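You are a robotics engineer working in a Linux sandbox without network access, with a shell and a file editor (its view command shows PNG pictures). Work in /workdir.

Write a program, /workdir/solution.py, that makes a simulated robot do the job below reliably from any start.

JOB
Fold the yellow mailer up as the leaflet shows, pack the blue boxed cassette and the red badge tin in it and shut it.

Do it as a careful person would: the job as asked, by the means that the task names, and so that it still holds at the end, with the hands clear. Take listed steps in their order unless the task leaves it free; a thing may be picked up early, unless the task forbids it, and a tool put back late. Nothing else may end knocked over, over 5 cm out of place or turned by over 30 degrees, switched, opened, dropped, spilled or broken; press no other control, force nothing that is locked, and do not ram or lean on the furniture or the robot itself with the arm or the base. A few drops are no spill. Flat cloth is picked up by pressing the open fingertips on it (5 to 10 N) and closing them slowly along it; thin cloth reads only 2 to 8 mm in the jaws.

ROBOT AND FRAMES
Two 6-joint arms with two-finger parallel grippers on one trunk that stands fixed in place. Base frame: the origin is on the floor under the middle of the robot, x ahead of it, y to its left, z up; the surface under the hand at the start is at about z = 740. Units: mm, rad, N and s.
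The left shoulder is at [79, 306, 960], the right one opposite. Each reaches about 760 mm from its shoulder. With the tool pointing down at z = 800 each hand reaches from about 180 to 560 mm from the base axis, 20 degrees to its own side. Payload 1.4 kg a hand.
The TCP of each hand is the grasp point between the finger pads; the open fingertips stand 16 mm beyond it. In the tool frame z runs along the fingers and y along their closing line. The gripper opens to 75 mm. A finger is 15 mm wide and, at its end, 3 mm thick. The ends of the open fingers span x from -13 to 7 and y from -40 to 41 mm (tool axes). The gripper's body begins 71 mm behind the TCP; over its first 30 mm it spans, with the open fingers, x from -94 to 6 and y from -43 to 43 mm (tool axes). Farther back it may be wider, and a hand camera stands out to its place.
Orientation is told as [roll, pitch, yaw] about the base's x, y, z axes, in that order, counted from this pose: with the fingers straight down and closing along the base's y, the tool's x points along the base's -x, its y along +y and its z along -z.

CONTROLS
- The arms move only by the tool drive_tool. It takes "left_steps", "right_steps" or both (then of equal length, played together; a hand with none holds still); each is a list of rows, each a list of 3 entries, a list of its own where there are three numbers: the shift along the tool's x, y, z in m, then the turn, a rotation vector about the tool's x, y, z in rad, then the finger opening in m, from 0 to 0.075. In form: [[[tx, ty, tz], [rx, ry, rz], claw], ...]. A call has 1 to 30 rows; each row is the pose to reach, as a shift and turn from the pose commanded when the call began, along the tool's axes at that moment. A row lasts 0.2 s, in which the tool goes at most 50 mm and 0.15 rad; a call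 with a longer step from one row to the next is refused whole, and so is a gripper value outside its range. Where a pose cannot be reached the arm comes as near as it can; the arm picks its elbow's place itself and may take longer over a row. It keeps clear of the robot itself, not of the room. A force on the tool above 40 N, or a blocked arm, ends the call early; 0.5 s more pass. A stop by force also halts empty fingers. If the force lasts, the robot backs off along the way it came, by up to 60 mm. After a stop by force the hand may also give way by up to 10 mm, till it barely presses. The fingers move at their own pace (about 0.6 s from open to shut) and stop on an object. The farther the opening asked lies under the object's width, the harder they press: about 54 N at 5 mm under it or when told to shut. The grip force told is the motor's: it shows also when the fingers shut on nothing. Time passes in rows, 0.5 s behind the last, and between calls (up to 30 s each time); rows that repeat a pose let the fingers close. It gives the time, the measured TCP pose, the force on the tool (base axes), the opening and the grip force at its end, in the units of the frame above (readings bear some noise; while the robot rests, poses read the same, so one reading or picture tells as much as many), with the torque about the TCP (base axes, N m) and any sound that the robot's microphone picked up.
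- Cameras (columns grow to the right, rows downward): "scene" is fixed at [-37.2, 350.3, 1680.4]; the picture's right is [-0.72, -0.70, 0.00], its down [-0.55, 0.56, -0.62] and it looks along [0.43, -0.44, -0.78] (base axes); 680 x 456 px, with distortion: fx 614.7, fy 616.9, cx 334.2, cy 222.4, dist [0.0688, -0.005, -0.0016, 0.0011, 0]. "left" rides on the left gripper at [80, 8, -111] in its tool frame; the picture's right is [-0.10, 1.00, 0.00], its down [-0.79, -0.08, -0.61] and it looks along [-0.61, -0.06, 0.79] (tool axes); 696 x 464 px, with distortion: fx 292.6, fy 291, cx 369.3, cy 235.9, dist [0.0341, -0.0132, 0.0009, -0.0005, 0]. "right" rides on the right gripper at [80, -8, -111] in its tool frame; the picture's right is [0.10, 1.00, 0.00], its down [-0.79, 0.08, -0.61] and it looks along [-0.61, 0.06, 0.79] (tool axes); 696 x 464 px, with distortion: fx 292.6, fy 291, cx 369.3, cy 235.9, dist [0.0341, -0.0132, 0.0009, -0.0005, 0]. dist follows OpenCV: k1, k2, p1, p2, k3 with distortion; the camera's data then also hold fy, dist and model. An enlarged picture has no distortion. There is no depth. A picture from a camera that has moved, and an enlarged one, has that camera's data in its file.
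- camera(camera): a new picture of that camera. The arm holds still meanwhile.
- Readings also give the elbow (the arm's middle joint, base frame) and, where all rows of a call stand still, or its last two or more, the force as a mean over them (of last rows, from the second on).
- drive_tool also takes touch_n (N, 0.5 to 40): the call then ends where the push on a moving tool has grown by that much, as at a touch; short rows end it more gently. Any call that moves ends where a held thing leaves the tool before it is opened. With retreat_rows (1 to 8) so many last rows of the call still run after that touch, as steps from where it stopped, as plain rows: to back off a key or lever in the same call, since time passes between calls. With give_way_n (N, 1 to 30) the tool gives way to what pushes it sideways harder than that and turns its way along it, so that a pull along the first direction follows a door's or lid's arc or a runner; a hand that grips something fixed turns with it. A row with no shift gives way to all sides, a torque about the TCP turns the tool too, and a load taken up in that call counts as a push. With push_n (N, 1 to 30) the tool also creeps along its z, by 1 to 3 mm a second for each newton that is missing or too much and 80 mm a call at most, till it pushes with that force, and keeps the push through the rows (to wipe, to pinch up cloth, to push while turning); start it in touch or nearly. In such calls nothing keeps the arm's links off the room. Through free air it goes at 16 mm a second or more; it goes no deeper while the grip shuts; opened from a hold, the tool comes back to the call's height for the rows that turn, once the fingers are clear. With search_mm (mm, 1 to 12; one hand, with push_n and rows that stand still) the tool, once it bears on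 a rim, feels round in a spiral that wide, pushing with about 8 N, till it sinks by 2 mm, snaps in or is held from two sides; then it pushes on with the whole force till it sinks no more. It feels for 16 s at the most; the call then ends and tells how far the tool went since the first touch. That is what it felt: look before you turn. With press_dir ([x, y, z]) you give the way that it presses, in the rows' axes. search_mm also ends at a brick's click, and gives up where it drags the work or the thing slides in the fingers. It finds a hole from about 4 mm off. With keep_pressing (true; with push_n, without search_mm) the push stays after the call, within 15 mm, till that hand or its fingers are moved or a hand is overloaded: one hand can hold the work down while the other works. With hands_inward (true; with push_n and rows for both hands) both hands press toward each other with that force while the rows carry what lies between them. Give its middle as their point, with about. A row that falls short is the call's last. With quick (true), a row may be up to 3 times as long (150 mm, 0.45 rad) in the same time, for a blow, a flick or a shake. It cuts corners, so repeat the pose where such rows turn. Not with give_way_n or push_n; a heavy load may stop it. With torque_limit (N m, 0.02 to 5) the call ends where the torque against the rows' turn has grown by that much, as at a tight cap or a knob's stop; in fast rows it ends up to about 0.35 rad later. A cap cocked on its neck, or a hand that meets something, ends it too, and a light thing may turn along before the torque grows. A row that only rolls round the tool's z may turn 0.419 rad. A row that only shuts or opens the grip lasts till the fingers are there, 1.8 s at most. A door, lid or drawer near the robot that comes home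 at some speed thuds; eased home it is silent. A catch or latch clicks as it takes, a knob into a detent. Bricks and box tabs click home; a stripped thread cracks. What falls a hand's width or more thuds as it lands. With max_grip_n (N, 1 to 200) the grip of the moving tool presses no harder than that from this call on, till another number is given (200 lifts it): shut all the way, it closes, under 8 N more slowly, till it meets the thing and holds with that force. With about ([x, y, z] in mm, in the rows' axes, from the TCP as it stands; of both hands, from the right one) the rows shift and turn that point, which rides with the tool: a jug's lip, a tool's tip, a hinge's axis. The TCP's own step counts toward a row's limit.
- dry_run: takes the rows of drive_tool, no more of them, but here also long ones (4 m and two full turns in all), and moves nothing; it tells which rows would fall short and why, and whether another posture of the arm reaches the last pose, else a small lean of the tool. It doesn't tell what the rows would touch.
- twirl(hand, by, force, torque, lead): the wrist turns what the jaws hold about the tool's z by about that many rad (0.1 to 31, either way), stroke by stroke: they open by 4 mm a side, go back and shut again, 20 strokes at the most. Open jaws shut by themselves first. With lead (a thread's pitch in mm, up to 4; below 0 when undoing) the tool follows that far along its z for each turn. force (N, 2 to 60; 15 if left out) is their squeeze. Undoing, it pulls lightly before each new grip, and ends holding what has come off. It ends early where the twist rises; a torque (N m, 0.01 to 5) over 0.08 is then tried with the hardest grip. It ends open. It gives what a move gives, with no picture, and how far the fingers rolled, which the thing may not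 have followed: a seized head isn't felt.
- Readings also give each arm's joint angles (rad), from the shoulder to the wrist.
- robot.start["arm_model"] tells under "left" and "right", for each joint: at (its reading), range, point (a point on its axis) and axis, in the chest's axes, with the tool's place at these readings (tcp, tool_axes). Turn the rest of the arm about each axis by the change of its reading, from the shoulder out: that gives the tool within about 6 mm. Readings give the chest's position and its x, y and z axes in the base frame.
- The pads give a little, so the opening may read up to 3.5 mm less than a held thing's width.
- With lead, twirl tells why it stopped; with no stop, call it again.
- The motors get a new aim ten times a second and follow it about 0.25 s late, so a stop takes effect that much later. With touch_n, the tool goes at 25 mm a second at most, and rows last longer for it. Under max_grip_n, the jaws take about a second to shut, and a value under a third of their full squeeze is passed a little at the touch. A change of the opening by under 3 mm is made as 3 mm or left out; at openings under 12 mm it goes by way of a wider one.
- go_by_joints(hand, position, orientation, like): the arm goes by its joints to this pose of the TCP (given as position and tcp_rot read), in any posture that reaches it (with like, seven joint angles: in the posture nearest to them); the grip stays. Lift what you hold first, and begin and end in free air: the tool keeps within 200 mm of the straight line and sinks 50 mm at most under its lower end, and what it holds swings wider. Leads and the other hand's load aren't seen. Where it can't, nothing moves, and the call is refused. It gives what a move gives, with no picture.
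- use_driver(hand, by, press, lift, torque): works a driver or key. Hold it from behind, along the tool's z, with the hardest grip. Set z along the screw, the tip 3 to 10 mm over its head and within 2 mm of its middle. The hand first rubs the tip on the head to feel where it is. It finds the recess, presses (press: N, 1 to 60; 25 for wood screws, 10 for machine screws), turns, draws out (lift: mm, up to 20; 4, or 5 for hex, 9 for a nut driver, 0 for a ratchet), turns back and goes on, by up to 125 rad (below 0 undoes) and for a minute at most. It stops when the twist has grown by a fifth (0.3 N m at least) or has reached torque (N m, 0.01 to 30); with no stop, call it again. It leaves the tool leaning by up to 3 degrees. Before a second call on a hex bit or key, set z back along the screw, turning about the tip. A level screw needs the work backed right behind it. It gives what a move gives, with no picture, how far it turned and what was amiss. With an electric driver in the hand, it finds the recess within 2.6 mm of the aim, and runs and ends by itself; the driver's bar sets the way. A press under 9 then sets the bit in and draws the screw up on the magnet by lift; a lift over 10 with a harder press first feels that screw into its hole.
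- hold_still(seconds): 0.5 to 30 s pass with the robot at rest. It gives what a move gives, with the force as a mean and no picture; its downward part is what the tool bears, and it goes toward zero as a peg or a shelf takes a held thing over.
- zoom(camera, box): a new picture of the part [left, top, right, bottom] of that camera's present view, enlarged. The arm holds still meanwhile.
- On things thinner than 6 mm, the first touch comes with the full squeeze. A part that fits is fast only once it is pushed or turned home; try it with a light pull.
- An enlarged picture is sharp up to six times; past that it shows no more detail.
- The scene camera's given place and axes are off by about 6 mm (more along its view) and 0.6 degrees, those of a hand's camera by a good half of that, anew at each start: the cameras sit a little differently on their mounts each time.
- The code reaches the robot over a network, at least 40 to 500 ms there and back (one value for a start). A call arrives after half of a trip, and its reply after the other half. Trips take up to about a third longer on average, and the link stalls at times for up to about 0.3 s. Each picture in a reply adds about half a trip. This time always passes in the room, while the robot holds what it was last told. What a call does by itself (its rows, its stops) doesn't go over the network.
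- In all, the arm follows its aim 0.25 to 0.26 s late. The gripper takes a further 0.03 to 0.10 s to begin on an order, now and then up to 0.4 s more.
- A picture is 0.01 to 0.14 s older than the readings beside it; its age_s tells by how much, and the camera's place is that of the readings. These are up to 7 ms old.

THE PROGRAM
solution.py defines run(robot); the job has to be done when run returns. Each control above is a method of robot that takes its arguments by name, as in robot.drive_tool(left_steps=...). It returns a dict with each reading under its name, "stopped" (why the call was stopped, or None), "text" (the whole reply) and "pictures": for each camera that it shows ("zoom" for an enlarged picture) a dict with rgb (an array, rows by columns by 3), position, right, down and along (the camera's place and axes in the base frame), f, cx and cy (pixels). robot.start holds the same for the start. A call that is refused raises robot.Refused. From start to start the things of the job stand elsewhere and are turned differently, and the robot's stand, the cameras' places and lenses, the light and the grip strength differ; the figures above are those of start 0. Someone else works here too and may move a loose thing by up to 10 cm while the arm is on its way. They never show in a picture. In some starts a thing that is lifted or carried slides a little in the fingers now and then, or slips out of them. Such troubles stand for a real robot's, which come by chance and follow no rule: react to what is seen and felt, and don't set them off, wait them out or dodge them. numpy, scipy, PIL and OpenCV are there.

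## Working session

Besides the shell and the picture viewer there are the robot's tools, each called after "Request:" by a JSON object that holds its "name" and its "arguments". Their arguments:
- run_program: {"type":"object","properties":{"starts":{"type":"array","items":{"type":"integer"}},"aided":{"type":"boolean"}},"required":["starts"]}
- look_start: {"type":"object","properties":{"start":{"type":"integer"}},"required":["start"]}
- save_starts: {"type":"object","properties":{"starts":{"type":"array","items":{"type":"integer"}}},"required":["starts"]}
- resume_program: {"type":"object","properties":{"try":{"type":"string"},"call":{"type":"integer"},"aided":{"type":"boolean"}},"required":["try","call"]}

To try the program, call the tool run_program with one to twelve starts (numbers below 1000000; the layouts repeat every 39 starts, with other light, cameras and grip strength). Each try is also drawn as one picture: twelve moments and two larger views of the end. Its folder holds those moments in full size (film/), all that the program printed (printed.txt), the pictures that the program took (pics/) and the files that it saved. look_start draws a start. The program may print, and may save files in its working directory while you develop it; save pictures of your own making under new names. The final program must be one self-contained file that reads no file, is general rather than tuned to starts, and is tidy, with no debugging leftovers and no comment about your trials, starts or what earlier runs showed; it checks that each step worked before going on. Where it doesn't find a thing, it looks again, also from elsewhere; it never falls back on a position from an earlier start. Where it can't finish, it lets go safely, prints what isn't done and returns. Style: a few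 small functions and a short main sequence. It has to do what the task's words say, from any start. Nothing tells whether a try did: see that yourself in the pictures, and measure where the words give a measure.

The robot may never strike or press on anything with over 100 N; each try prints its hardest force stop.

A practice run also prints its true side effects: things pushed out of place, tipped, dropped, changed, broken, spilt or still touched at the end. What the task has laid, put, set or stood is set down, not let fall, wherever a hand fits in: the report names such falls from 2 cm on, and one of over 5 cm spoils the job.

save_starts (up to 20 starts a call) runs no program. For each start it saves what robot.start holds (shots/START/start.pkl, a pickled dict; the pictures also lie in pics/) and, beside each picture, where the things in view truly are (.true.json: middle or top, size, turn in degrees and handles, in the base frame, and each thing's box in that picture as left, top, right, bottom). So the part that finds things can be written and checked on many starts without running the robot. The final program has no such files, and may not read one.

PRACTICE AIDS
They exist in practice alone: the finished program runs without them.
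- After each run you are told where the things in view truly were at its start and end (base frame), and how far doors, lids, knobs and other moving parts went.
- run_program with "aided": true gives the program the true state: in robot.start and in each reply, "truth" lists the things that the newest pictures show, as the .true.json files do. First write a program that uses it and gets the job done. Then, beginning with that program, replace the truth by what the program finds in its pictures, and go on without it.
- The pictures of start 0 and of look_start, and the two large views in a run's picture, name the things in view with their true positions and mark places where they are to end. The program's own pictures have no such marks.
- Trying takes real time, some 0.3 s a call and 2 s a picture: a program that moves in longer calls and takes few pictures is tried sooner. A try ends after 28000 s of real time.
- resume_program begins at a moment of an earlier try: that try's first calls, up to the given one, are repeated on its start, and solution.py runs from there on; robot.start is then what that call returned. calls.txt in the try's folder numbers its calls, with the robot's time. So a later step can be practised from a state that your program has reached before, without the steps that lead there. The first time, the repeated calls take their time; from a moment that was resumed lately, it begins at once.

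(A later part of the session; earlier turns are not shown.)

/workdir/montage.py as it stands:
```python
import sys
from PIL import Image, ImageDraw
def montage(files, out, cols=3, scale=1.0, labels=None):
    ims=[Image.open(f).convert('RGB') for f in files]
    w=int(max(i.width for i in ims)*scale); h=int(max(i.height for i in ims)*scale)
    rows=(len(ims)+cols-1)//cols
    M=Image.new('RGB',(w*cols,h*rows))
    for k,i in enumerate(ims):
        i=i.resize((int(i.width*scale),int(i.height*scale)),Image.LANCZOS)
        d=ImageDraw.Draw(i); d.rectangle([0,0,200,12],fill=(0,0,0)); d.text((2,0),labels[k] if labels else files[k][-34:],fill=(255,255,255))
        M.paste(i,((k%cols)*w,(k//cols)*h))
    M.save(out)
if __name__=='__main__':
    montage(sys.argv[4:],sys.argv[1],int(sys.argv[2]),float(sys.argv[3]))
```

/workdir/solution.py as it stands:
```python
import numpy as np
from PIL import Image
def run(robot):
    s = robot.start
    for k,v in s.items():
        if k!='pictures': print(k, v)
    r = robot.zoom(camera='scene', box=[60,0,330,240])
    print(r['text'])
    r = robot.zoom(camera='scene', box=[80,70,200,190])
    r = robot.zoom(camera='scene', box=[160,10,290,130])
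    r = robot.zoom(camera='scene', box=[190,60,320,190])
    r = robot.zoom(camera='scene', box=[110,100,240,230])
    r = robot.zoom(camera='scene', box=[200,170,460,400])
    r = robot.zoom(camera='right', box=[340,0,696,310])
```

View /tmp/m1.png

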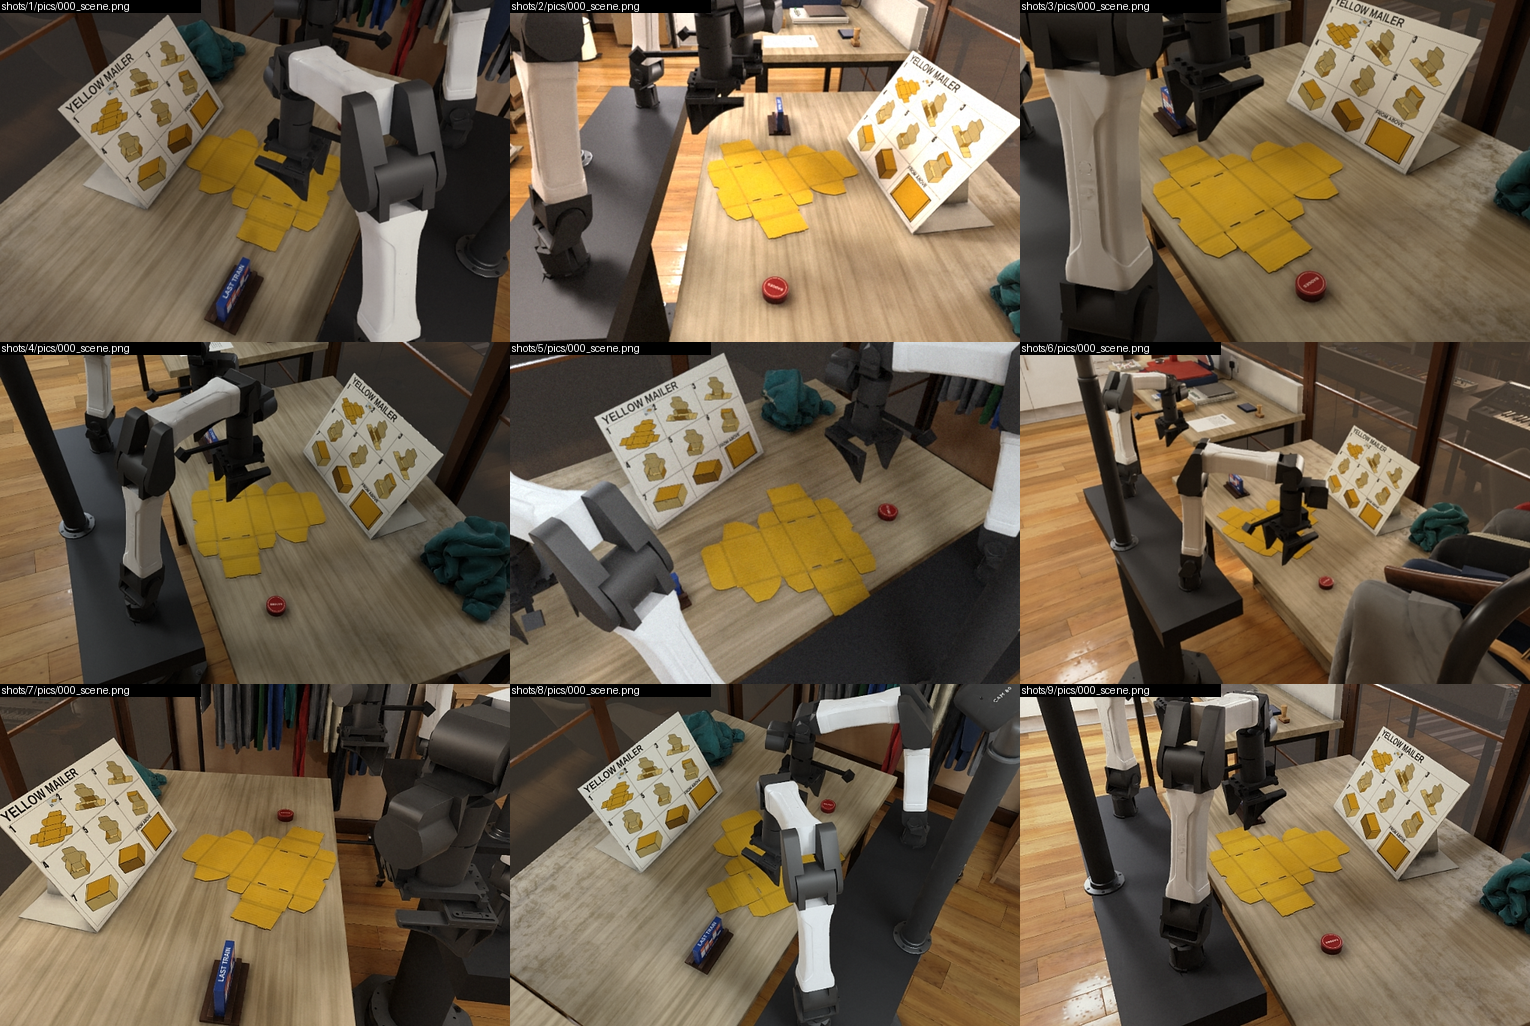

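View /tmp/m2.png

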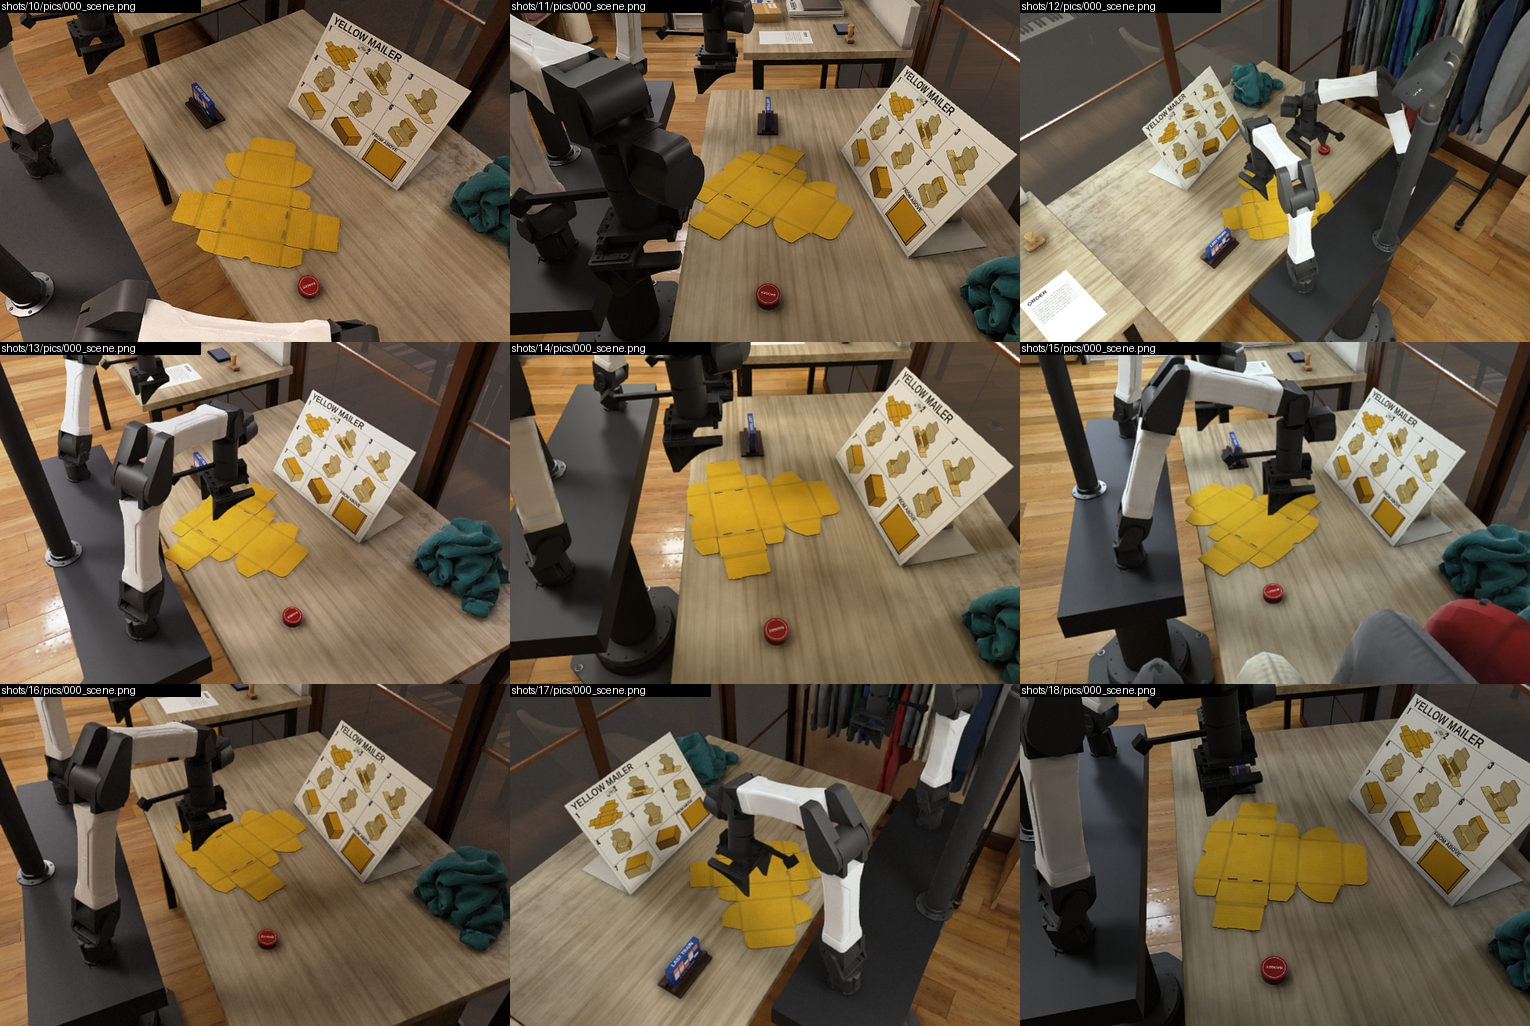

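```bash
cd /workdir; python3 - <<'EOF'
import json,pickle,numpy as np
from collections import defaultdict
G=defaultdict(lambda: defaultdict(list))
for s in range(20):
    T={}
    for c in ['scene','left','right']:
        d=json.load(open(f'shots/{s}/pics/000_{c}.true.json'))
        for t in d['things']:
            T[t['name']]=t
    m=T['yellow mailer']; 
    # refine the yaw from front/back wall centres
    a=np.radians(m['yaw']); c=np.array(m['centre'])
    R=np.array([[np.cos(a),-np.sin(a),0],[np.sin(a),np.cos(a),0],[0,0,1]])
    for n,t in T.items():
        if 'yellow' in n:
            for k in ['centre','pivot','top']:
                if k in t: G[n][k].append(R.T@(np.array(t[k])-c))
            if 'handles' in t: G[n]['h'].append(R.T@(np.array(t['handles'][0])-c))
            if 'axis' in t: G[n]['axis'].append(R.T@(np.array(t['axis'])))
            if 'shut_open' in t: G[n]['so'].append(t['shut_open'])
    if s<3: print(T['cassette stand'], T['blue boxed cassette'])
    print(s, [len(json.load(open(f'shots/{s}/pics/000_{c}.true.json'))['things']) for c in ['scene','left','right']], T.get('cassette stand',{}).get('centre'), T.get('cassette stand',{}).get('yaw'))
for n in sorted(G):
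    print(n, {k:(np.round(np.mean(v,0),1).tolist(),len(v)) for k,v in G[n].items()})
EOF
```

```text
{'name': 'cassette stand', 'centre': [447.0, 196.0, 750.0], 'size': [130.0, 70.0, 20.0], 'yaw': -91.0, 'tilt': 0, 'foot_top_z': [740.0, 760.0], 'box': [684, 211, 743, 259]} {'name': 'blue boxed cassette', 'centre': [447.0, 196.0, 783.0], 'size': [109.0, 70.0, 17.0], 'yaw': -91.0, 'tilt': 90, 'foot_top_z': [748.0, 818.0], 'box': [710, 234, 743, 264]}
0 [16, 16, 16] [447.0, 196.0, 750.0] -91.0
{'name': 'cassette stand', 'centre': [346.0, 243.0, 750.0], 'size': [130.0, 70.0, 20.0], 'yaw': -89.0, 'tilt': 0, 'foot_top_z': [740.0, 760.0], 'box': [674, 94, 742, 159]} {'name': 'blue boxed cassette', 'centre': [346.0, 243.0, 783.0], 'size': [109.0, 70.0, 17.0], 'yaw': -89.0, 'tilt': 90, 'foot_top_z': [748.0, 818.0], 'box': [702, 122, 742, 151]}
1 [16, 16, 16] [346.0, 243.0, 750.0] -89.0Traceback (most recent call last):
  File "<stdin>", line 21, in <module>
KeyError: 'cassette stand'
```

```bash
cd /workdir; python3 - <<'EOF'
import pickle,numpy as np
for s in range(0,20):
    st=pickle.load(open(f'shots/{s}/start.pkl','rb'))
    p=st['pictures']
    if s==0: print(st.keys(), {k:(v if k!='rgb' else v.shape) for k,v in p['left'].items()})
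    print(s,[(c,p[c]['rgb'].shape[:2],round(p[c]['f']),round(p[c]['cx']),round(p[c]['cy'])) for c in p], st['left_position'], st['right_position'])
    for h in ['left','right']:
        from scipy.spatial.transform import Rotation as Ro
        R=Ro.from_euler('xyz',st[h+'_tcp_rot']).as_matrix()@np.diag([-1,1,-1])
        print('    ',np.round(R.T@(np.array(p[h]['position'])-st[h+'_position']),1), np.round(R.T@p[h]['along'],2),np.round(R.T@p[h]['right'],2),end='')
    print()
EOF
```

```text
dict_keys(['stopped', 'text', 't', 'left_position', 'left_tcp_rot', 'left_ft_force', 'left_ft_torque', 'left_finger_gap', 'left_grasp_force', 'left_joint angles', 'left_elbow', 'right_position', 'right_tcp_rot', 'right_ft_force', 'right_ft_torque', 'right_finger_gap', 'right_grasp_force', 'right_joint angles', 'right_elbow', 'chest position', 'chest axes', 'pictures', 'arm_model']) {'position': array([ 220.3,  395.5, 1064.3]), 'right': array([8.760e-02, 9.961e-01, 5.000e-04]), 'down': array([ 0.7939, -0.0701,  0.6039]), 'along': array([ 0.6016, -0.0525, -0.797 ]), 'f': 292.6, 'cx': 369.3, 'cy': 235.9, 'fy': 291.0, 'dist': array([ 0.0341, -0.0132,  0.0009, -0.0005,  0.    ]), 'model': 'radial', 'age_s': 0.115, 'rgb': (464, 696, 3)}
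0 [('scene', (456, 680), 615, 334, 222), ('right', (464, 696), 293, 369, 236), ('left', (464, 696), 293, 369, 236)] [299.9, 388.2, 953.1] [323.0, -312.9, 953.6]
     [  80.6    8.4 -110.4] [-0.61 -0.06  0.79] [-0.1  1.   0. ]     [  80.5   -7.6 -110.8] [-0.61  0.06  0.79] [0.1 1.  0. ]
1 [('scene', (456, 680), 540, 334, 222), ('right', (464, 696), 293, 369, 236), ('left', (464, 696), 293, 369, 236)] [271.5, 39.1, 954.0] [337.8, -203.9, 988.5]
     [  80.6    8.5 -110.5] [-0.61 -0.06  0.79] [-0.1  1.   0. ]     [  80.2   -7.6 -110.8] [-0.61  0.06  0.79] [0.1 1.  0. ]
2 [('scene', (456, 680), 513, 334, 222), ('right', (464, 696), 293, 369, 236), ('left', (464, 696), 293, 369, 236)] [294.8, 157.1, 973.8] [260.9, -79.4, 1007.8]
     [  80.2    8.4 -110.2] [-0.61 -0.06  0.79] [-0.1  1.   0. ]     [  80.3   -7.6 -110.9] [-0.61  0.06  0.79] [0.1 1.  0. ]
3 [('scene', (456, 680), 610, 334, 222), ('right', (464, 696), 293, 369, 236), ('left', (464, 696), 293, 369, 236)] [287.4, 170.0, 1017.3] [264.3, -65.3, 1003.1]
     [  80.3    7.3 -110.3] [-0.61 -0.06  0.79] [-0.1   0.99 -0.  ]     [  80.3   -8.  -111.4] [-0.61  0.06  0.79] [0.09 1.   0.  ]
4 [('scene', (456, 680), 615, 334, 222), ('right', (464, 696), 293, 369, 236), ('left', (464, 696), 293, 369, 236)] [306.6, 137.8, 980.1] [300.8, -144.7, 1019.2]
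     [  80.2    7.1 -110.2] [-0.61 -0.06  0.79] [-0.1  1.   0. ]     [  80.5   -8.4 -111.1] [-0.61  0.06  0.79] [0.1 1.  0. ]
5 [('scene', (456, 680), 615, 334, 222), ('right', (464, 696), 293, 369, 236), ('left', (464, 696), 293, 369, 236)] [376.1, 447.5, 950.9] [332.9, -212.5, 988.1]
     [  80.1    7.2 -110.4] [-0.61 -0.06  0.79] [-0.1  1.   0. ]     [  80.4   -8.3 -110.9] [-0.61  0.06  0.79] [0.1 1.  0. ]
6 [('scene', (456, 680), 615, 334, 222), ('right', (464, 696), 293, 369, 236), ('left', (464, 696), 293, 369, 236)] [275.8, 437.9, 981.3] [242.2, -482.4, 1023.8]
     [  80.4    7.6 -110.5] [-0.61 -0.06  0.79] [-0.1  1.  -0. ]     [  80.7   -8.1 -110.9] [-0.61  0.06  0.79] [ 0.1   0.99 -0.  ]
7 [('scene', (456, 680), 548, 334, 222), ('right', (464, 696), 293, 369, 236), ('left', (464, 696), 293, 369, 236)] [233.1, 488.4, 1009.5] [269.3, -53.1, 1002.4]
     [  80.5    8.9 -110.8] [-0.61 -0.06  0.79] [-0.1  1.  -0. ]     [  80.1   -7.1 -111. ] [-0.61  0.06  0.79] [0.1 1.  0. ]
8 [('scene', (456, 680), 615, 334, 222), ('right', (464, 696), 293, 369, 236), ('left', (464, 696), 293, 369, 236)] [271.4, 44.8, 953.8] [341.0, -200.1, 953.6]
     [  81.     7.4 -110.4] [-0.61 -0.06  0.79] [-0.1  1.  -0. ]     [  80.6   -7.6 -111. ] [-0.61  0.06  0.79] [0.1 1.  0. ]
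9 [('scene', (456, 680), 615, 334, 222), ('right', (464, 696), 293, 369, 236), ('left', (464, 696), 293, 369, 236)] [246.6, 478.9, 1010.9] [266.5, -63.0, 990.9]
     [  80.4    7.1 -110.5] [-0.61 -0.06  0.79] [-0.1  1.  -0. ]     [  80.6   -8.2 -110.9] [-0.61  0.06  0.79] [ 0.1  1.  -0. ]
10 [('scene', (456, 680), 552, 334, 222), ('right', (464, 696), 293, 369, 236), ('left', (464, 696), 293, 369, 236)] [258.4, 456.3, 996.5] [257.6, -462.7, 976.8]
     [  81.8    7.3 -109.5] [-0.61 -0.06  0.79] [-0.1  1.  -0. ]     [  80.6   -8.  -110.9] [-0.61  0.06  0.79] [ 0.1  1.  -0. ]
11 [('scene', (456, 680), 520, 334, 222), ('right', (464, 696), 293, 369, 236), ('left', (464, 696), 293, 369, 236)] [301.4, 144.0, 988.4] [261.4, -457.0, 1012.6]
     [  80.3    8.3 -110.6] [-0.61 -0.06  0.79] [-0.1  1.  -0. ]     [  80.5   -7.5 -111. ] [-0.61  0.06  0.79] [ 0.1  1.  -0. ]
12 [('scene', (456, 680), 615, 334, 222), ('right', (464, 696), 293, 369, 236), ('left', (464, 696), 293, 369, 236)] [291.3, 165.7, 1006.6] [322.8, -89.4, 953.3]
     [  81.2    8.  -110.5] [-0.61 -0.06  0.79] [-0.1  1.  -0. ]     [  80.7   -7.5 -111. ] [-0.61  0.06  0.79] [ 0.1  1.  -0. ]
13 [('scene', (456, 680), 615, 334, 222), ('right', (464, 696), 293, 369, 236), ('left', (464, 696), 293, 369, 236)] [333.6, 516.6, 955.1] [307.0, -131.6, 977.8]
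     [  81.2    8.  -110. ] [-0.61 -0.06  0.79] [-0.1  1.  -0. ]     [  81.    -7.3 -111.3] [-0.61  0.06  0.79] [ 0.1  1.  -0. ]
14 [('scene', (456, 680), 525, 334, 222), ('right', (464, 696), 293, 369, 236), ('left', (464, 696), 293, 369, 236)] [315.2, 110.8, 953.6] [294.7, -157.4, 1016.5]
     [  79.8    8.  -110.3] [-0.61 -0.06  0.79] [-0.1  1.   0. ]     [  80.1   -8.4 -111.1] [-0.61  0.06  0.79] [0.1 1.  0. ]
15 [('scene', (456, 680), 615, 334, 222), ('right', (464, 696), 293, 369, 236), ('left', (464, 696), 293, 369, 236)] [264.5, 65.4, 1003.0] [378.4, -275.3, 954.0]
     [  80.3    7.3 -110.4] [-0.61 -0.06  0.79] [-0.1  1.  -0. ]     [  80.8   -8.5 -110.9] [-0.61  0.06  0.79] [ 0.1  1.  -0. ]
16 [('scene', (456, 680), 615, 334, 222), ('right', (464, 696), 293, 369, 236), ('left', (464, 696), 293, 369, 236)] [259.0, 465.9, 1018.9] [311.5, -120.9, 953.3]
     [  81.     7.3 -110.4] [-0.61 -0.06  0.79] [-0.1  1.  -0. ]     [  80.9   -7.8 -111.1] [-0.61  0.06  0.79] [ 0.1  1.  -0. ]
17 [('scene', (456, 680), 615, 334, 222), ('right', (464, 696), 293, 369, 236), ('left', (464, 696), 293, 369, 236)] [326.4, 225.7, 953.3] [277.8, -437.5, 994.5]
     [  80.7    8.5 -110.4] [-0.61 -0.06  0.79] [-0.1  1.  -0. ]     [  80.2   -7.3 -110.9] [-0.61  0.06  0.79] [ 0.1  1.  -0. ]
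18 [('scene', (456, 680), 583, 334, 222), ('right', (464, 696), 293, 369, 236), ('left', (464, 696), 293, 369, 236)] [320.5, 94.1, 954.1] [304.5, -136.0, 993.0]
     [  81.5    7.2 -110.4] [-0.61 -0.06  0.79] [-0.1  1.  -0. ]     [  80.7   -7.6 -111. ] [-0.61  0.06  0.79] [0.1 1.  0. ]
19 [('scene', (456, 680), 553, 334, 222), ('right', (464, 696), 293, 369, 236), ('left', (464, 696), 293, 369, 236)] [285.9, 570.5, 953.5] [270.4, -51.0, 953.6]
     [  80.4    7.4 -110.7] [-0.61 -0.06  0.79] [-0.1  1.  -0. ]     [  81.4   -8.4 -110.5] [-0.61  0.06  0.79] [ 0.1  1.  -0. ]
```

```bash
cd /workdir; python3 - <<'EOF'
import json,pickle,numpy as np
from collections import defaultdict
G=defaultdict(lambda: defaultdict(list))
for s in range(20):
    T={}
    for c in ['scene','left','right']:
        d=json.load(open(f'shots/{s}/pics/000_{c}.true.json'))
        for t in d['things']:
            T[t['name']]=t
    m=T['yellow mailer']; 
    a=np.radians(m['yaw']); c=np.array(m['centre'])
    R=np.array([[np.cos(a),-np.sin(a),0],[np.sin(a),np.cos(a),0],[0,0,1]])
    for n,t in T.items():
        if 'yellow' in n:
            for k in ['centre','pivot','top']:
                if k in t: G[n][k].append(R.T@(np.array(t[k])-c))
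            if 'handles' in t: G[n]['h'].append(R.T@(np.array(t['handles'][0])-c))
            if 'axis' in t: G[n]['axis'].append(R.T@(np.array(t['axis'])))
            if 'shut_open' in t: G[n]['so'].append(t['shut_open'])
for n in sorted(G):
    print(n[14:], {k:(np.round(np.mean(v,0),1).tolist(),len(v)) for k,v in G[n].items()})
EOF
```

```text
 {'centre': ([0.0, 0.0, 0.0], 20)}
back wall {'centre': ([0.1, 84.5, 0.0], 15), 'pivot': ([0.1, 53.9, 0.0], 15), 'axis': ([1.0, -0.0, 0.0], 15), 'so': ([90.0, 0.0], 15)}
front wall {'centre': ([-0.2, -84.2, 0.0], 17), 'pivot': ([-0.1, -54.1, 0.0], 17), 'axis': ([-1.0, 0.0, 0.0], 17), 'so': ([90.0, 0.0], 17)}
inside {'top': ([-0.1, 4.0, 2.0], 20)}
left back ear {'centre': ([-103.9, 83.0, 0.0], 11), 'pivot': ([-80.0, 85.1, 0.0], 11), 'h': ([-122.1, 79.1, 0.0], 11), 'axis': ([0.0, 1.0, 0.0], 11), 'so': ([90.0, 0.0], 11)}
left front ear {'centre': ([-103.8, -83.0, 0.0], 15), 'pivot': ([-80.1, -85.2, 0.0], 15), 'h': ([-122.1, -79.2, 0.0], 15), 'axis': ([0.0, 1.0, 0.0], 15), 'so': ([90.0, 0.0], 15)}
left inner wall {'centre': ([-181.2, 0.5, 0.0], 10), 'pivot': ([-151.1, 0.1, 0.0], 10), 'h': ([-203.4, 0.3, 0.0], 10), 'axis': ([0.0, 1.0, 0.0], 10), 'so': ([90.0, 0.0], 10)}
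left lid wing {'centre': ([-93.8, 168.1, 0.0], 4), 'pivot': ([-71.7, 165.9, 0.0], 4), 'h': ([-115.3, 178.8, 0.0], 4), 'axis': ([0.0, 1.0, 0.0], 4), 'so': ([90.0, 0.0], 4)}
left outer wall {'centre': ([-114.1, 0.0, 0.0], 16), 'pivot': ([-83.3, -0.0, 0.0], 16), 'axis': ([-0.0, 1.0, 0.0], 16), 'so': ([90.0, 0.0], 16)}
left wall top {'centre': ([-147.8, 0.0, 0.0], 15), 'pivot': ([-144.4, -0.0, 0.0], 15), 'axis': ([0.0, 1.0, 0.0], 15), 'so': ([90.0, 0.0], 15)}
lid {'centre': ([0.4, 167.3, 0.0], 6), 'pivot': ([0.3, 114.8, 0.0], 6), 'axis': ([1.0, -0.0, 0.0], 6), 'so': ([90.0, 0.0], 6)}
right back ear {'centre': ([103.7, 83.1, 0.0], 13), 'pivot': ([79.8, 85.2, 0.0], 13), 'h': ([121.9, 79.1, 0.0], 13), 'axis': ([0.0, -1.0, 0.0], 13), 'so': ([90.0, 0.0], 13)}
right front ear {'centre': ([103.5, -83.4, 0.0], 18), 'pivot': ([79.7, -85.6, 0.0], 18), 'h': ([121.7, -79.5, 0.0], 18), 'axis': ([-0.0, -1.0, 0.0], 18), 'so': ([90.0, 0.0], 18)}
right inner wall {'centre': ([181.2, -0.3, 0.0], 16), 'pivot': ([151.0, -0.1, 0.0], 16), 'h': ([203.4, -0.2, 0.0], 16), 'axis': ([-0.0, -1.0, 0.0], 16), 'so': ([90.0, 0.0], 16)}
right lid wing {'centre': ([94.7, 167.7, 0.0], 9), 'pivot': ([72.2, 165.6, 0.0], 9), 'h': ([116.3, 178.3, 0.0], 9), 'axis': ([0.0, -1.0, 0.0], 9), 'so': ([90.0, 0.0], 9)}
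right outer wall {'centre': ([114.0, -0.2, 0.0], 17), 'pivot': ([83.2, -0.3, 0.0], 17), 'axis': ([-0.0, -1.0, 0.0], 17), 'so': ([90.0, 0.0], 17)}
right wall top {'centre': ([147.8, -0.2, 0.0], 17), 'pivot': ([144.3, -0.3, 0.0], 17), 'axis': ([-0.0, -1.0, 0.0], 17), 'so': ([90.0, 0.0], 17)}
tuck flap {'centre': ([0.3, 246.6, 0.0], 4), 'pivot': ([0.4, 219.5, 0.0], 4), 'h': ([0.0, 265.3, 0.0], 4), 'axis': ([1.0, -0.0, 0.0], 4), 'so': ([90.0, 0.0], 4)}
```

```bash
cd /workdir; mkdir -p dev; cat > dev/base0.py <<'EOF'
import numpy as np, pickle, time
from scipy.spatial.transform import Rotation as Rot
DOWN=np.diag([-1.,1.,-1.])
def pose_of(r,h):
    return np.array(r[h+'_position'],float), Rot.from_euler('xyz',r[h+'_tcp_rot']).as_matrix()@DOWN
def rpy(R): return Rot.from_matrix(R@DOWN).as_euler('xyz')
def ori(roll=0,pitch=0,yaw=0): return Rot.from_euler('xyz',[roll,pitch,yaw],degrees=True).as_matrix()@DOWN
def rows_to(p0,R0,p1,R1,gap,step=30,astep=0.12):
    d=R0.T@(np.array(p1,float)-p0); w=Rot.from_matrix(R0.T@R1).as_rotvec()
    n=int(max(1,np.ceil(np.linalg.norm(d)/step),np.ceil(np.linalg.norm(w)/astep)))
    return [[(d*k/n/1000).tolist(),(w*k/n).tolist(),gap/1000] for k in range(1,n+1)]
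EOF
cat dev/base0.py > solution.py; cat >> solution.py <<'EOF'
def run(robot):
    r=robot.start; log=[]
    def go(h,p,R,gap=75):
        nonlocal r
        p0,R0=pose_of(r,h)
        t=time.time()
        r=robot.drive_tool(**{h+'_steps':rows_to(p0,R0,p,R,gap)})
        print(time.time()-t, r['text'], list(r['pictures']), r['stopped'])
    print(robot.dry_run(right_steps=[[[0,0,0.05],[0,0,0],0.075]]))
    print(robot.dry_run(right_steps=[[[-0.5,0,0.05],[0,0,0],0.075]]))
    go('right',[400,-130,900],ori(0,0,0))
    r2=robot.camera(camera='right'); print(r2.keys(), r2['text']); log.append(r2)
    r2=robot.zoom(camera='scene',box=[250,30,450,230])
    go('right',[400,-130,900],ori(0,0,90))
    r2=robot.zoom(camera='scene',box=[250,30,450,230])
    go('right',[400,-130,900],ori(0,0,90),0)
    r2=robot.zoom(camera='scene',box=[250,30,450,230])
    r2=robot.hold_still(seconds=0.5); print(r2['text'])
EOF
```

```text
(no output)
```

Request:
{"name": "run_program", "arguments": {"starts": [0]}}

```text
start 0: the program ran to its end; ended at 10 s after 10 calls; force stops 0; side effects: none; picture: runs/003_start0/film.png
truly, at the start (base frame, mm): yellow mailer middle [363.0, -133.0, 741.0], turned -58.0 degrees; blue boxed cassette middle [447.0, 196.0, 783.0], turned -91.0 degrees; yellow mailer inside top [367.0, -130.0, 743.0], turned -58.0 degrees; red badge tin middle [370.0, -445.0, 749.0], turned -152.0 degrees; yellow mailer right front ear middle [347.0, -264.0, 741.0], turned to -0.0 degrees (shut 90.0, open 0.0); yellow mailer right wall top middle [441.0, -258.0, 741.0], turned to 0.0 degrees (shut 90.0, open 0.0); yellow mailer right outer wall middle [423.0, -229.0, 741.0], turned to -0.0 degrees (shut 90.0, open 0.0); yellow mailer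 right inner wall middle [459.0, -286.0, 741.0], turned to 0.0 degrees (shut 90.0, open 0.0); yellow mailer front wall middle [292.0, -177.0, 741.0], turned to 0.0 degrees (shut 90.0, open 0.0); yellow mailer right back ear middle [489.0, -177.0, 741.0], turned to 0.0 degrees (shut 90.0, open 0.0); cassette stand middle [447.0, 196.0, 750.0], turned -91.0 degrees; yellow mailer left front ear middle [238.0, -88.0, 741.0], turned to -0.0 degrees (shut 90.0, open 0.0); yellow mailer back wall middle [435.0, -88.0, 741.0], turned to -0.0 degrees (shut 90.0, open 0.0); yellow mailer left outer wall middle [303.0, -36.0, 741.0], turned to -0.0 degrees (shut 90.0, open 0.0); yellow mailer right lid wing middle [556.0, -124.0, 741.0], turned to 0.0 degrees (shut 90.0, open 0.0); order slip middle [520.0, 680.0, 880.0], its own corners [[415.0, 754.0, 880.0], [415.0, 606.0, 880.0], [625.0, 606.0, 880.0], [625.0, 754.0, 880.0]], 99% lying open
truly, at the end (base frame, mm): yellow mailer middle [363.0, -133.0, 741.0], turned -58.0 degrees; blue boxed cassette middle [447.0, 196.0, 783.0], turned -91.0 degrees; yellow mailer inside top [367.0, -130.0, 743.0], turned -58.0 degrees; red badge tin middle [370.0, -445.0, 749.0], turned -152.0 degrees; yellow mailer back wall middle [435.0, -88.0, 741.0], turned to -0.0 degrees (shut 90.0, open 0.0); yellow mailer right back ear middle [489.0, -177.0, 741.0], turned to 0.0 degrees (shut 90.0, open 0.0); yellow mailer right outer wall middle [423.0, -229.0, 741.0], turned to -0.0 degrees (shut 90.0, open 0.0); yellow mailer front wall middle [292.0, -177.0, 741.0], turned to 0.0 degrees (shut 90.0, open 0.0); yellow mailer right wall top middle [441.0, -258.0, 741.0], turned to 0.0 degrees (shut 90.0, open 0.0); yellow mailer left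 back ear middle [379.0, -1.0, 741.0], turned to 0.0 degrees (shut 90.0, open 0.0); yellow mailer left outer wall middle [303.0, -36.0, 741.0], turned to -0.0 degrees (shut 90.0, open 0.0); yellow mailer lid middle [506.0, -44.0, 741.0], turned to -0.0 degrees (shut 90.0, open 0.0); yellow mailer right front ear middle [347.0, -264.0, 741.0], turned to -0.0 degrees (shut 90.0, open 0.0); yellow mailer right lid wing middle [556.0, -124.0, 741.0], turned to 0.0 degrees (shut 90.0, open 0.0); yellow mailer right inner wall middle [459.0, -286.0, 741.0], turned to 0.0 degrees (shut 90.0, open 0.0); yellow mailer left front ear middle [238.0, -88.0, 741.0], turned to -0.0 degrees (shut 90.0, open 0.0)
truly, parts that move: yellow mailer right front ear turns from 90 (shut) to 0 (open) degrees: -0 at the start, -0 to -0 on the way, -0 at the end; yellow mailer right wall top turns from 90 (shut) to 0 (open) degrees: 0 at the start, 0 to 0 on the way, 0 at the end; yellow mailer right outer wall turns from 90 (shut) to 0 (open) degrees: -0 at the start, -0 to -0 on the way, -0 at the end; yellow mailer right inner wall turns from 90 (shut) to 0 (open) degrees: 0 at the start, 0 to 0 on the way, 0 at the end; yellow mailer front wall turns from 90 (shut) to 0 (open) degrees: 0 at the start, 0 to 0 on the way, 0 at the end; yellow mailer right back ear turns from 90 (shut) to 0 (open) degrees: 0 at the start, 0 to 0 on the way, 0 at the end; yellow mailer left front ear turns from 90 (shut) to 0 (open) degrees: -0 at the start, -0 to -0 on the way, -0 at the end; yellow mailer back wall turns from 90 (shut) to 0 (open) degrees: -0 at the start, -0 to -0 on the way, -0 at the end
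-2.618]
chest position: [-0.1, -0.0, 960.2]
chest axes: [[1.0, 0.0, 0.0], [0.0, 1.0, 0.0], [0.0, 0.0, 1.0]] [] None
dict_keys(['stopped', 'text', 'taken', 'pictures']) taken
2.3255443572998047 t: 6.8
left_position: [299.9, 388.3, 953.1]
left_tcp_rot: [0.002, 0.01, 0.011]
left_ft_force: [-1.0, -0.1, -0.2]
left_ft_torque: [-0.01, 0.01, -0.02]
left_finger_gap: 75.1
left_grasp_force: 0.0
left_joint angles: [-0.3, 0.112, 0.0, 1.815, 1.223, 1.576, -0.29]
left_elbow: [107.1, 314.9, 1221.9]
right_position: [395.6, -130.1, 897.1]
right_tcp_rot: [0.023, 0.012, 1.526]
right_ft_force: [7.3, 4.3, 0.5]
right_ft_torque: [-0.01, 0.08, -0.06]
right_finger_gap: 75.1
right_grasp_force: 0.0
right_joint angles: [0.564, 0.552, 0.0, 1.452, 1.164, 1.569, -0.962]
right_elbow: [194.1, -214.8, 1185.0]
right joints allow a turn about the tool's z of: [3.142, -1.047]
chest position: [-0.1, -0.0, 960.2]
chest axes: [[1.0, 0.0, 0.0], [0.0, 1.0, 0.0], [0.0, 0.0, 1.0]] [] None
1.0536510944366455 t: 8.7
left_position: [299.9, 388.3, 953.1]
left_tcp_rot: [0.002, 0.01, 0.011]
left_ft_force: [-0.7, 0.5, -0.1]
left_ft_torque: [-0.01, -0.01, 0.01]
left_finger_gap: 75.1
left_grasp_force: 0.1
left_joint angles: [-0.3, 0.112, 0.0, 1.815, 1.223, 1.576, -0.29]
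left_elbow: [107.1, 314.9, 1221.9]
right_position: [401.3, -129.6, 899.9]
right_tcp_rot: [0.002, 0.0, 1.59]
right_ft_force: [6.8, 4.9, -0.7]
right_ft_torque: [0.02, 0.09, -0.1]
right_finger_gap: 0.0
right_grasp_force: 40.2
right_joint angles: [0.562, 0.536, 0.0, 1.463, 1.145, 1.571, -1.028]
right_elbow: [191.1, -217.9, 1187.1]
right joints allow a turn about the tool's z of: [3.142, -0.873]
chest position: [-0.1, -0.0, 960.2]
chest axes: [[1.0, 0.0, 0.0], [0.0, 1.0, 0.0], [0.0, 0.0, 1.0]] [] None
t: 10.4
left_position: [299.9, 388.3, 953.1]
left_tcp_rot: [0.002, 0.01, 0.011]
left_ft_force: [-0.8, 0.4, -0.2]
left_mean force: [-0.89, -0.22, -0.08]
left_ft_torque: [-0.01, 0.01, 0.02]
left_finger_gap: 75.1
left_grasp_force: 0.0
left_joint angles: [-0.3, 0.112, 0.0, 1.815, 1.223, 1.576, -0.29]
left_elbow: [107.1, 314.9, 1221.9]
right_position: [401.3, -129.6, 899.9]
right_tcp_rot: [0.0, 0.0, 1.59]
right_ft_force: [6.8, 3.8, 0.5]
right_mean force: [6.72, 4.04, 0.22]
right_ft_torque: [0.03, 0.1, -0.03]
right_finger_gap: 0.0
right_grasp_force: 40.2
right_joint angles: [0.562, 0.534, 0.0, 1.463, 1.145, 1.571, -1.028]
right_elbow: [191.1, -217.9, 1187.1]
chest position: [-0.1, -0.0, 960.2]
chest axes: [[1.0, 0.0, 0.0], [0.0, 1.0, 0.0], [0.0, 0.0, 1.0]]
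```

```bash
cd /workdir; head -c 2500 runs/003_start0/printed.txt; ls runs/003_start0/pics; cat runs/003_start0/calls.txt; python3 montage.py /tmp/m.png 2 1 runs/003_start0/pics/00[1-9]*.png
```

```text
{'stopped': None, 'text': 'every row is in reach', 'every row is in reach': '', 'pictures': {}}
{'stopped': None, 'text': 'right hand would fall short: row 1 (row 1: joint 4 at its end (1 is at the shoulder); short by 333.0 mm and 0.0 rad; no clear posture reaches the last pose from here)', 'right hand would fall short': 'row 1 (row 1: joint 4 at its end (1 is at the shoulder); short by 333.0 mm and 0.0 rad; no clear posture reaches the last pose from here)', 'pictures': {}}
1.483161449432373 t: 2.7
left_position: [299.8, 388.3, 953.1]
left_tcp_rot: [0.002, 0.01, 0.011]
left_ft_force: [-0.5, -0.4, -0.3]
left_ft_torque: [0.03, 0.02, -0.01]
left_finger_gap: 75.1
left_grasp_force: 0.1
left_joint angles: [-0.3, 0.112, 0.0, 1.817, 1.223, 1.576, -0.29]
left_elbow: [107.1, 314.9, 1221.9]
right_position: [401.0, -129.5, 900.6]
right_tcp_rot: [0.012, -0.008, 0.017]
right_ft_force: [-7.1, -2.6, -0.9]
right_ft_torque: [0.05, -0.03, 0.02]
right_finger_gap: 75.1
right_grasp_force: 0.0
right_joint angles: [0.415, 0.599, 0.0, 1.36, 1.171, 1.562, 0.398]
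right_elbow: [214.1, -231.9, 1178.0]
right joints allow a turn about the tool's z of: [1.571, -2.618]
chest position: [-0.1, -0.0, 960.2]
chest axes: [[1.0, 0.0, 0.0], [0.0, 1.0, 0.0], [0.0, 0.0, 1.0]] [] None
dict_keys(['stopped', 'text', 'taken', 'pictures']) taken
2.3255443572998047 t: 6.8
left_position: [299.9, 388.3, 953.1]
left_tcp_rot: [0.002, 0.01, 0.011]
left_ft_force: [-1.0, -0.1, -0.2]
left_ft_torque: [-0.01, 0.01, -0.02]
left_finger_gap: 75.1
left_grasp_force: 0.0
left_joint angles: [-0.3, 0.112, 0.0, 1.815, 1.223, 1.576, -0.29]
left_elbow: [107.1, 314.9, 1221.9]
right_position: [395.6, -130.1, 897.1]
right_tcp_rot: [0.023, 0.012, 1.526]
right_ft_force: [7.3, 4.3, 0.5]
right_ft_torque: [-0.01, 0.08, -0.06]
right_finger_gap: 75.1
right_grasp_force: 0.0
right_joint angles: [0.564, 0.552, 0.0, 1.452, 1.164, 1.569, -0.962]
right_elbow: [194.1, -214.8, 1185.0]
right joints allow a turn about the tool's z of: [3.142, -1.047]
chest position: [-0.1, -0.0, 960.2]
chest axes: [[1.0, 0.0, 0.0], [0.0, 1.0, 0.0], [0.0, 0.0, 1.0]] [] None
1.0536510944366455 t: 8.7
left_position: [299.9, 388.3, 953.1]
left_tcp_rot: [0.002, 0.01, 0.011]
left_ft_force: [-0.7, 0.5, -0.1]
left_ft_torque: [-0.01, -0.01, 0.01]
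left_finger_gap: 75.1
left_grasp_force: 0.1
left_joint angles: [-0.3, 0.112, 0.0, 1.815, 1.223, 1.576, -0.29]
left_elbow: [107.1, 314.9, 1221.9]
right_position: [401.3, -129.6, 899.9]
right_tcp_rot: [0.002, 0.0, 1.59]
right_f000_left.json
000_left.png
000_right.json
000_right.png
000_scene.json
000_scene.png
004_right.json
004_right.png
005_zoom.json
005_zoom.png
008_zoom.json
008_zoom.png
010_zoom.json
010_zoom.png
1 0.2 s dry_run
2 0.5 s dry_run
3 2.7 s drive_tool
4 2.9 s camera
5 3.3 s zoom
6 6.8 s drive_tool
7 7.1 s zoom
8 8.7 s drive_tool
9 8.9 s zoom
10 10.4 s hold_still
```

View /tmp/m.png

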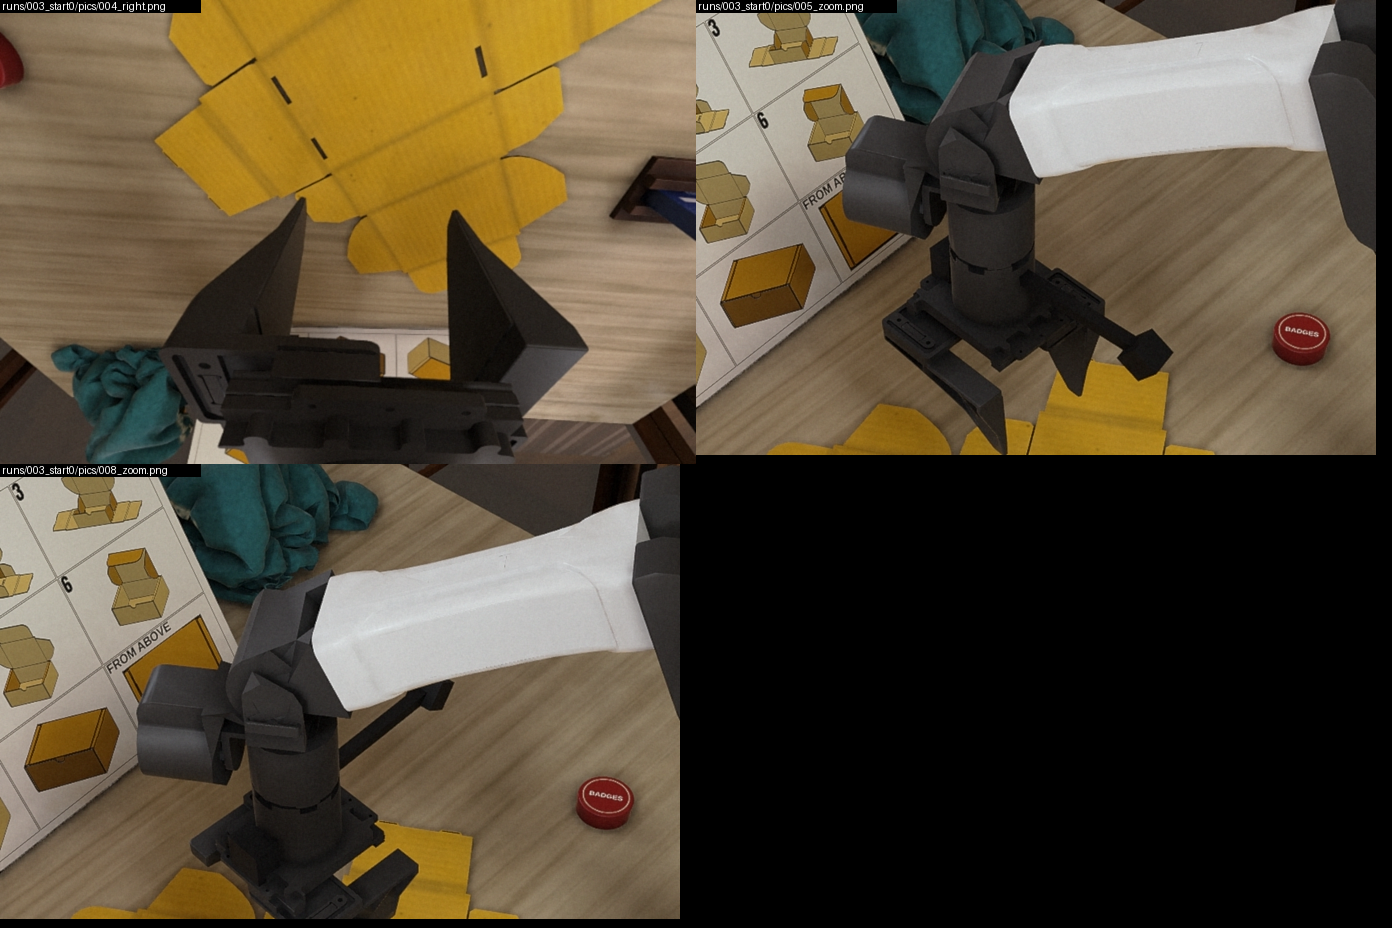

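```bash
cd /workdir; cat >> dev/base0.py <<'EOF'
import cv2
def project(pic,P):
    P=np.atleast_2d(P)-pic['position']
    C=np.stack([P@pic['right'],P@pic['down'],P@pic['along']],1)
    x=C[:,0]/C[:,2]; y=C[:,1]/C[:,2]
    if pic.get('dist') is not None:
        k1,k2,p1,p2,k3=pic['dist']; r2=x*x+y*y; g=1+k1*r2+k2*r2*r2+k3*r2**3
        x,y=x*g+2*p1*x*y+p2*(r2+2*x*x), y*g+p1*(r2+2*y*y)+2*p2*x*y
    return np.stack([pic['cx']+pic['f']*x,pic['cy']+pic.get('fy',pic['f'])*y],1)
EOF
cat dev/base0.py > solution.py; cat >> solution.py <<'EOF'
def run(robot):
    r=robot.start; log=[]
    sc=r['pictures']['scene']
    def go(h,p,R,gap=75):
        nonlocal r
        for i in range(2):
            p0,R0=pose_of(r,h)
            rows=rows_to(p0,R0,p,R,gap)
            r=robot.drive_tool(**{h+'_steps':rows})
        print(pose_of(r,h), r['stopped'])
    def shot():
        p,R=pose_of(r,'right')
        u,v=project(sc,p+R@[-20,0,-60])[0]
        z=robot.zoom(camera='scene',box=[int(u-120),int(v-80),int(u+120),int(v+80)])
        log.append((r,z['pictures']['zoom']))
    p=np.array([480,-170,960.])
    v=p-[50,0,0]-sc['position']; v/=np.linalg.norm(v)
    z=np.array([1.,0,0]); z-=v*(v@z); z/=np.linalg.norm(z)
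    def fr(x,z): return np.stack([x,np.cross(z,x),z],1)
    go('left',[300,400,1000],ori())
    go('right',p,fr(v,z)); shot()
    go('right',p,fr(v,z),0); shot()
    x=np.cross(v,z)
    if x[2]>0: x=-x
    go('right',p,fr(x,z),0); shot()
    go('right',p,fr((x+v)/2**.5,z),75); shot()
    go('right',p,fr((x-v)/2**.5,z),75); shot()
    go('right',p,fr((x*0.1-v)/1.01**.5,z),75); shot()
    pickle.dump(log,open('log.pkl','wb'))
EOF
```

```text
(no output)
```

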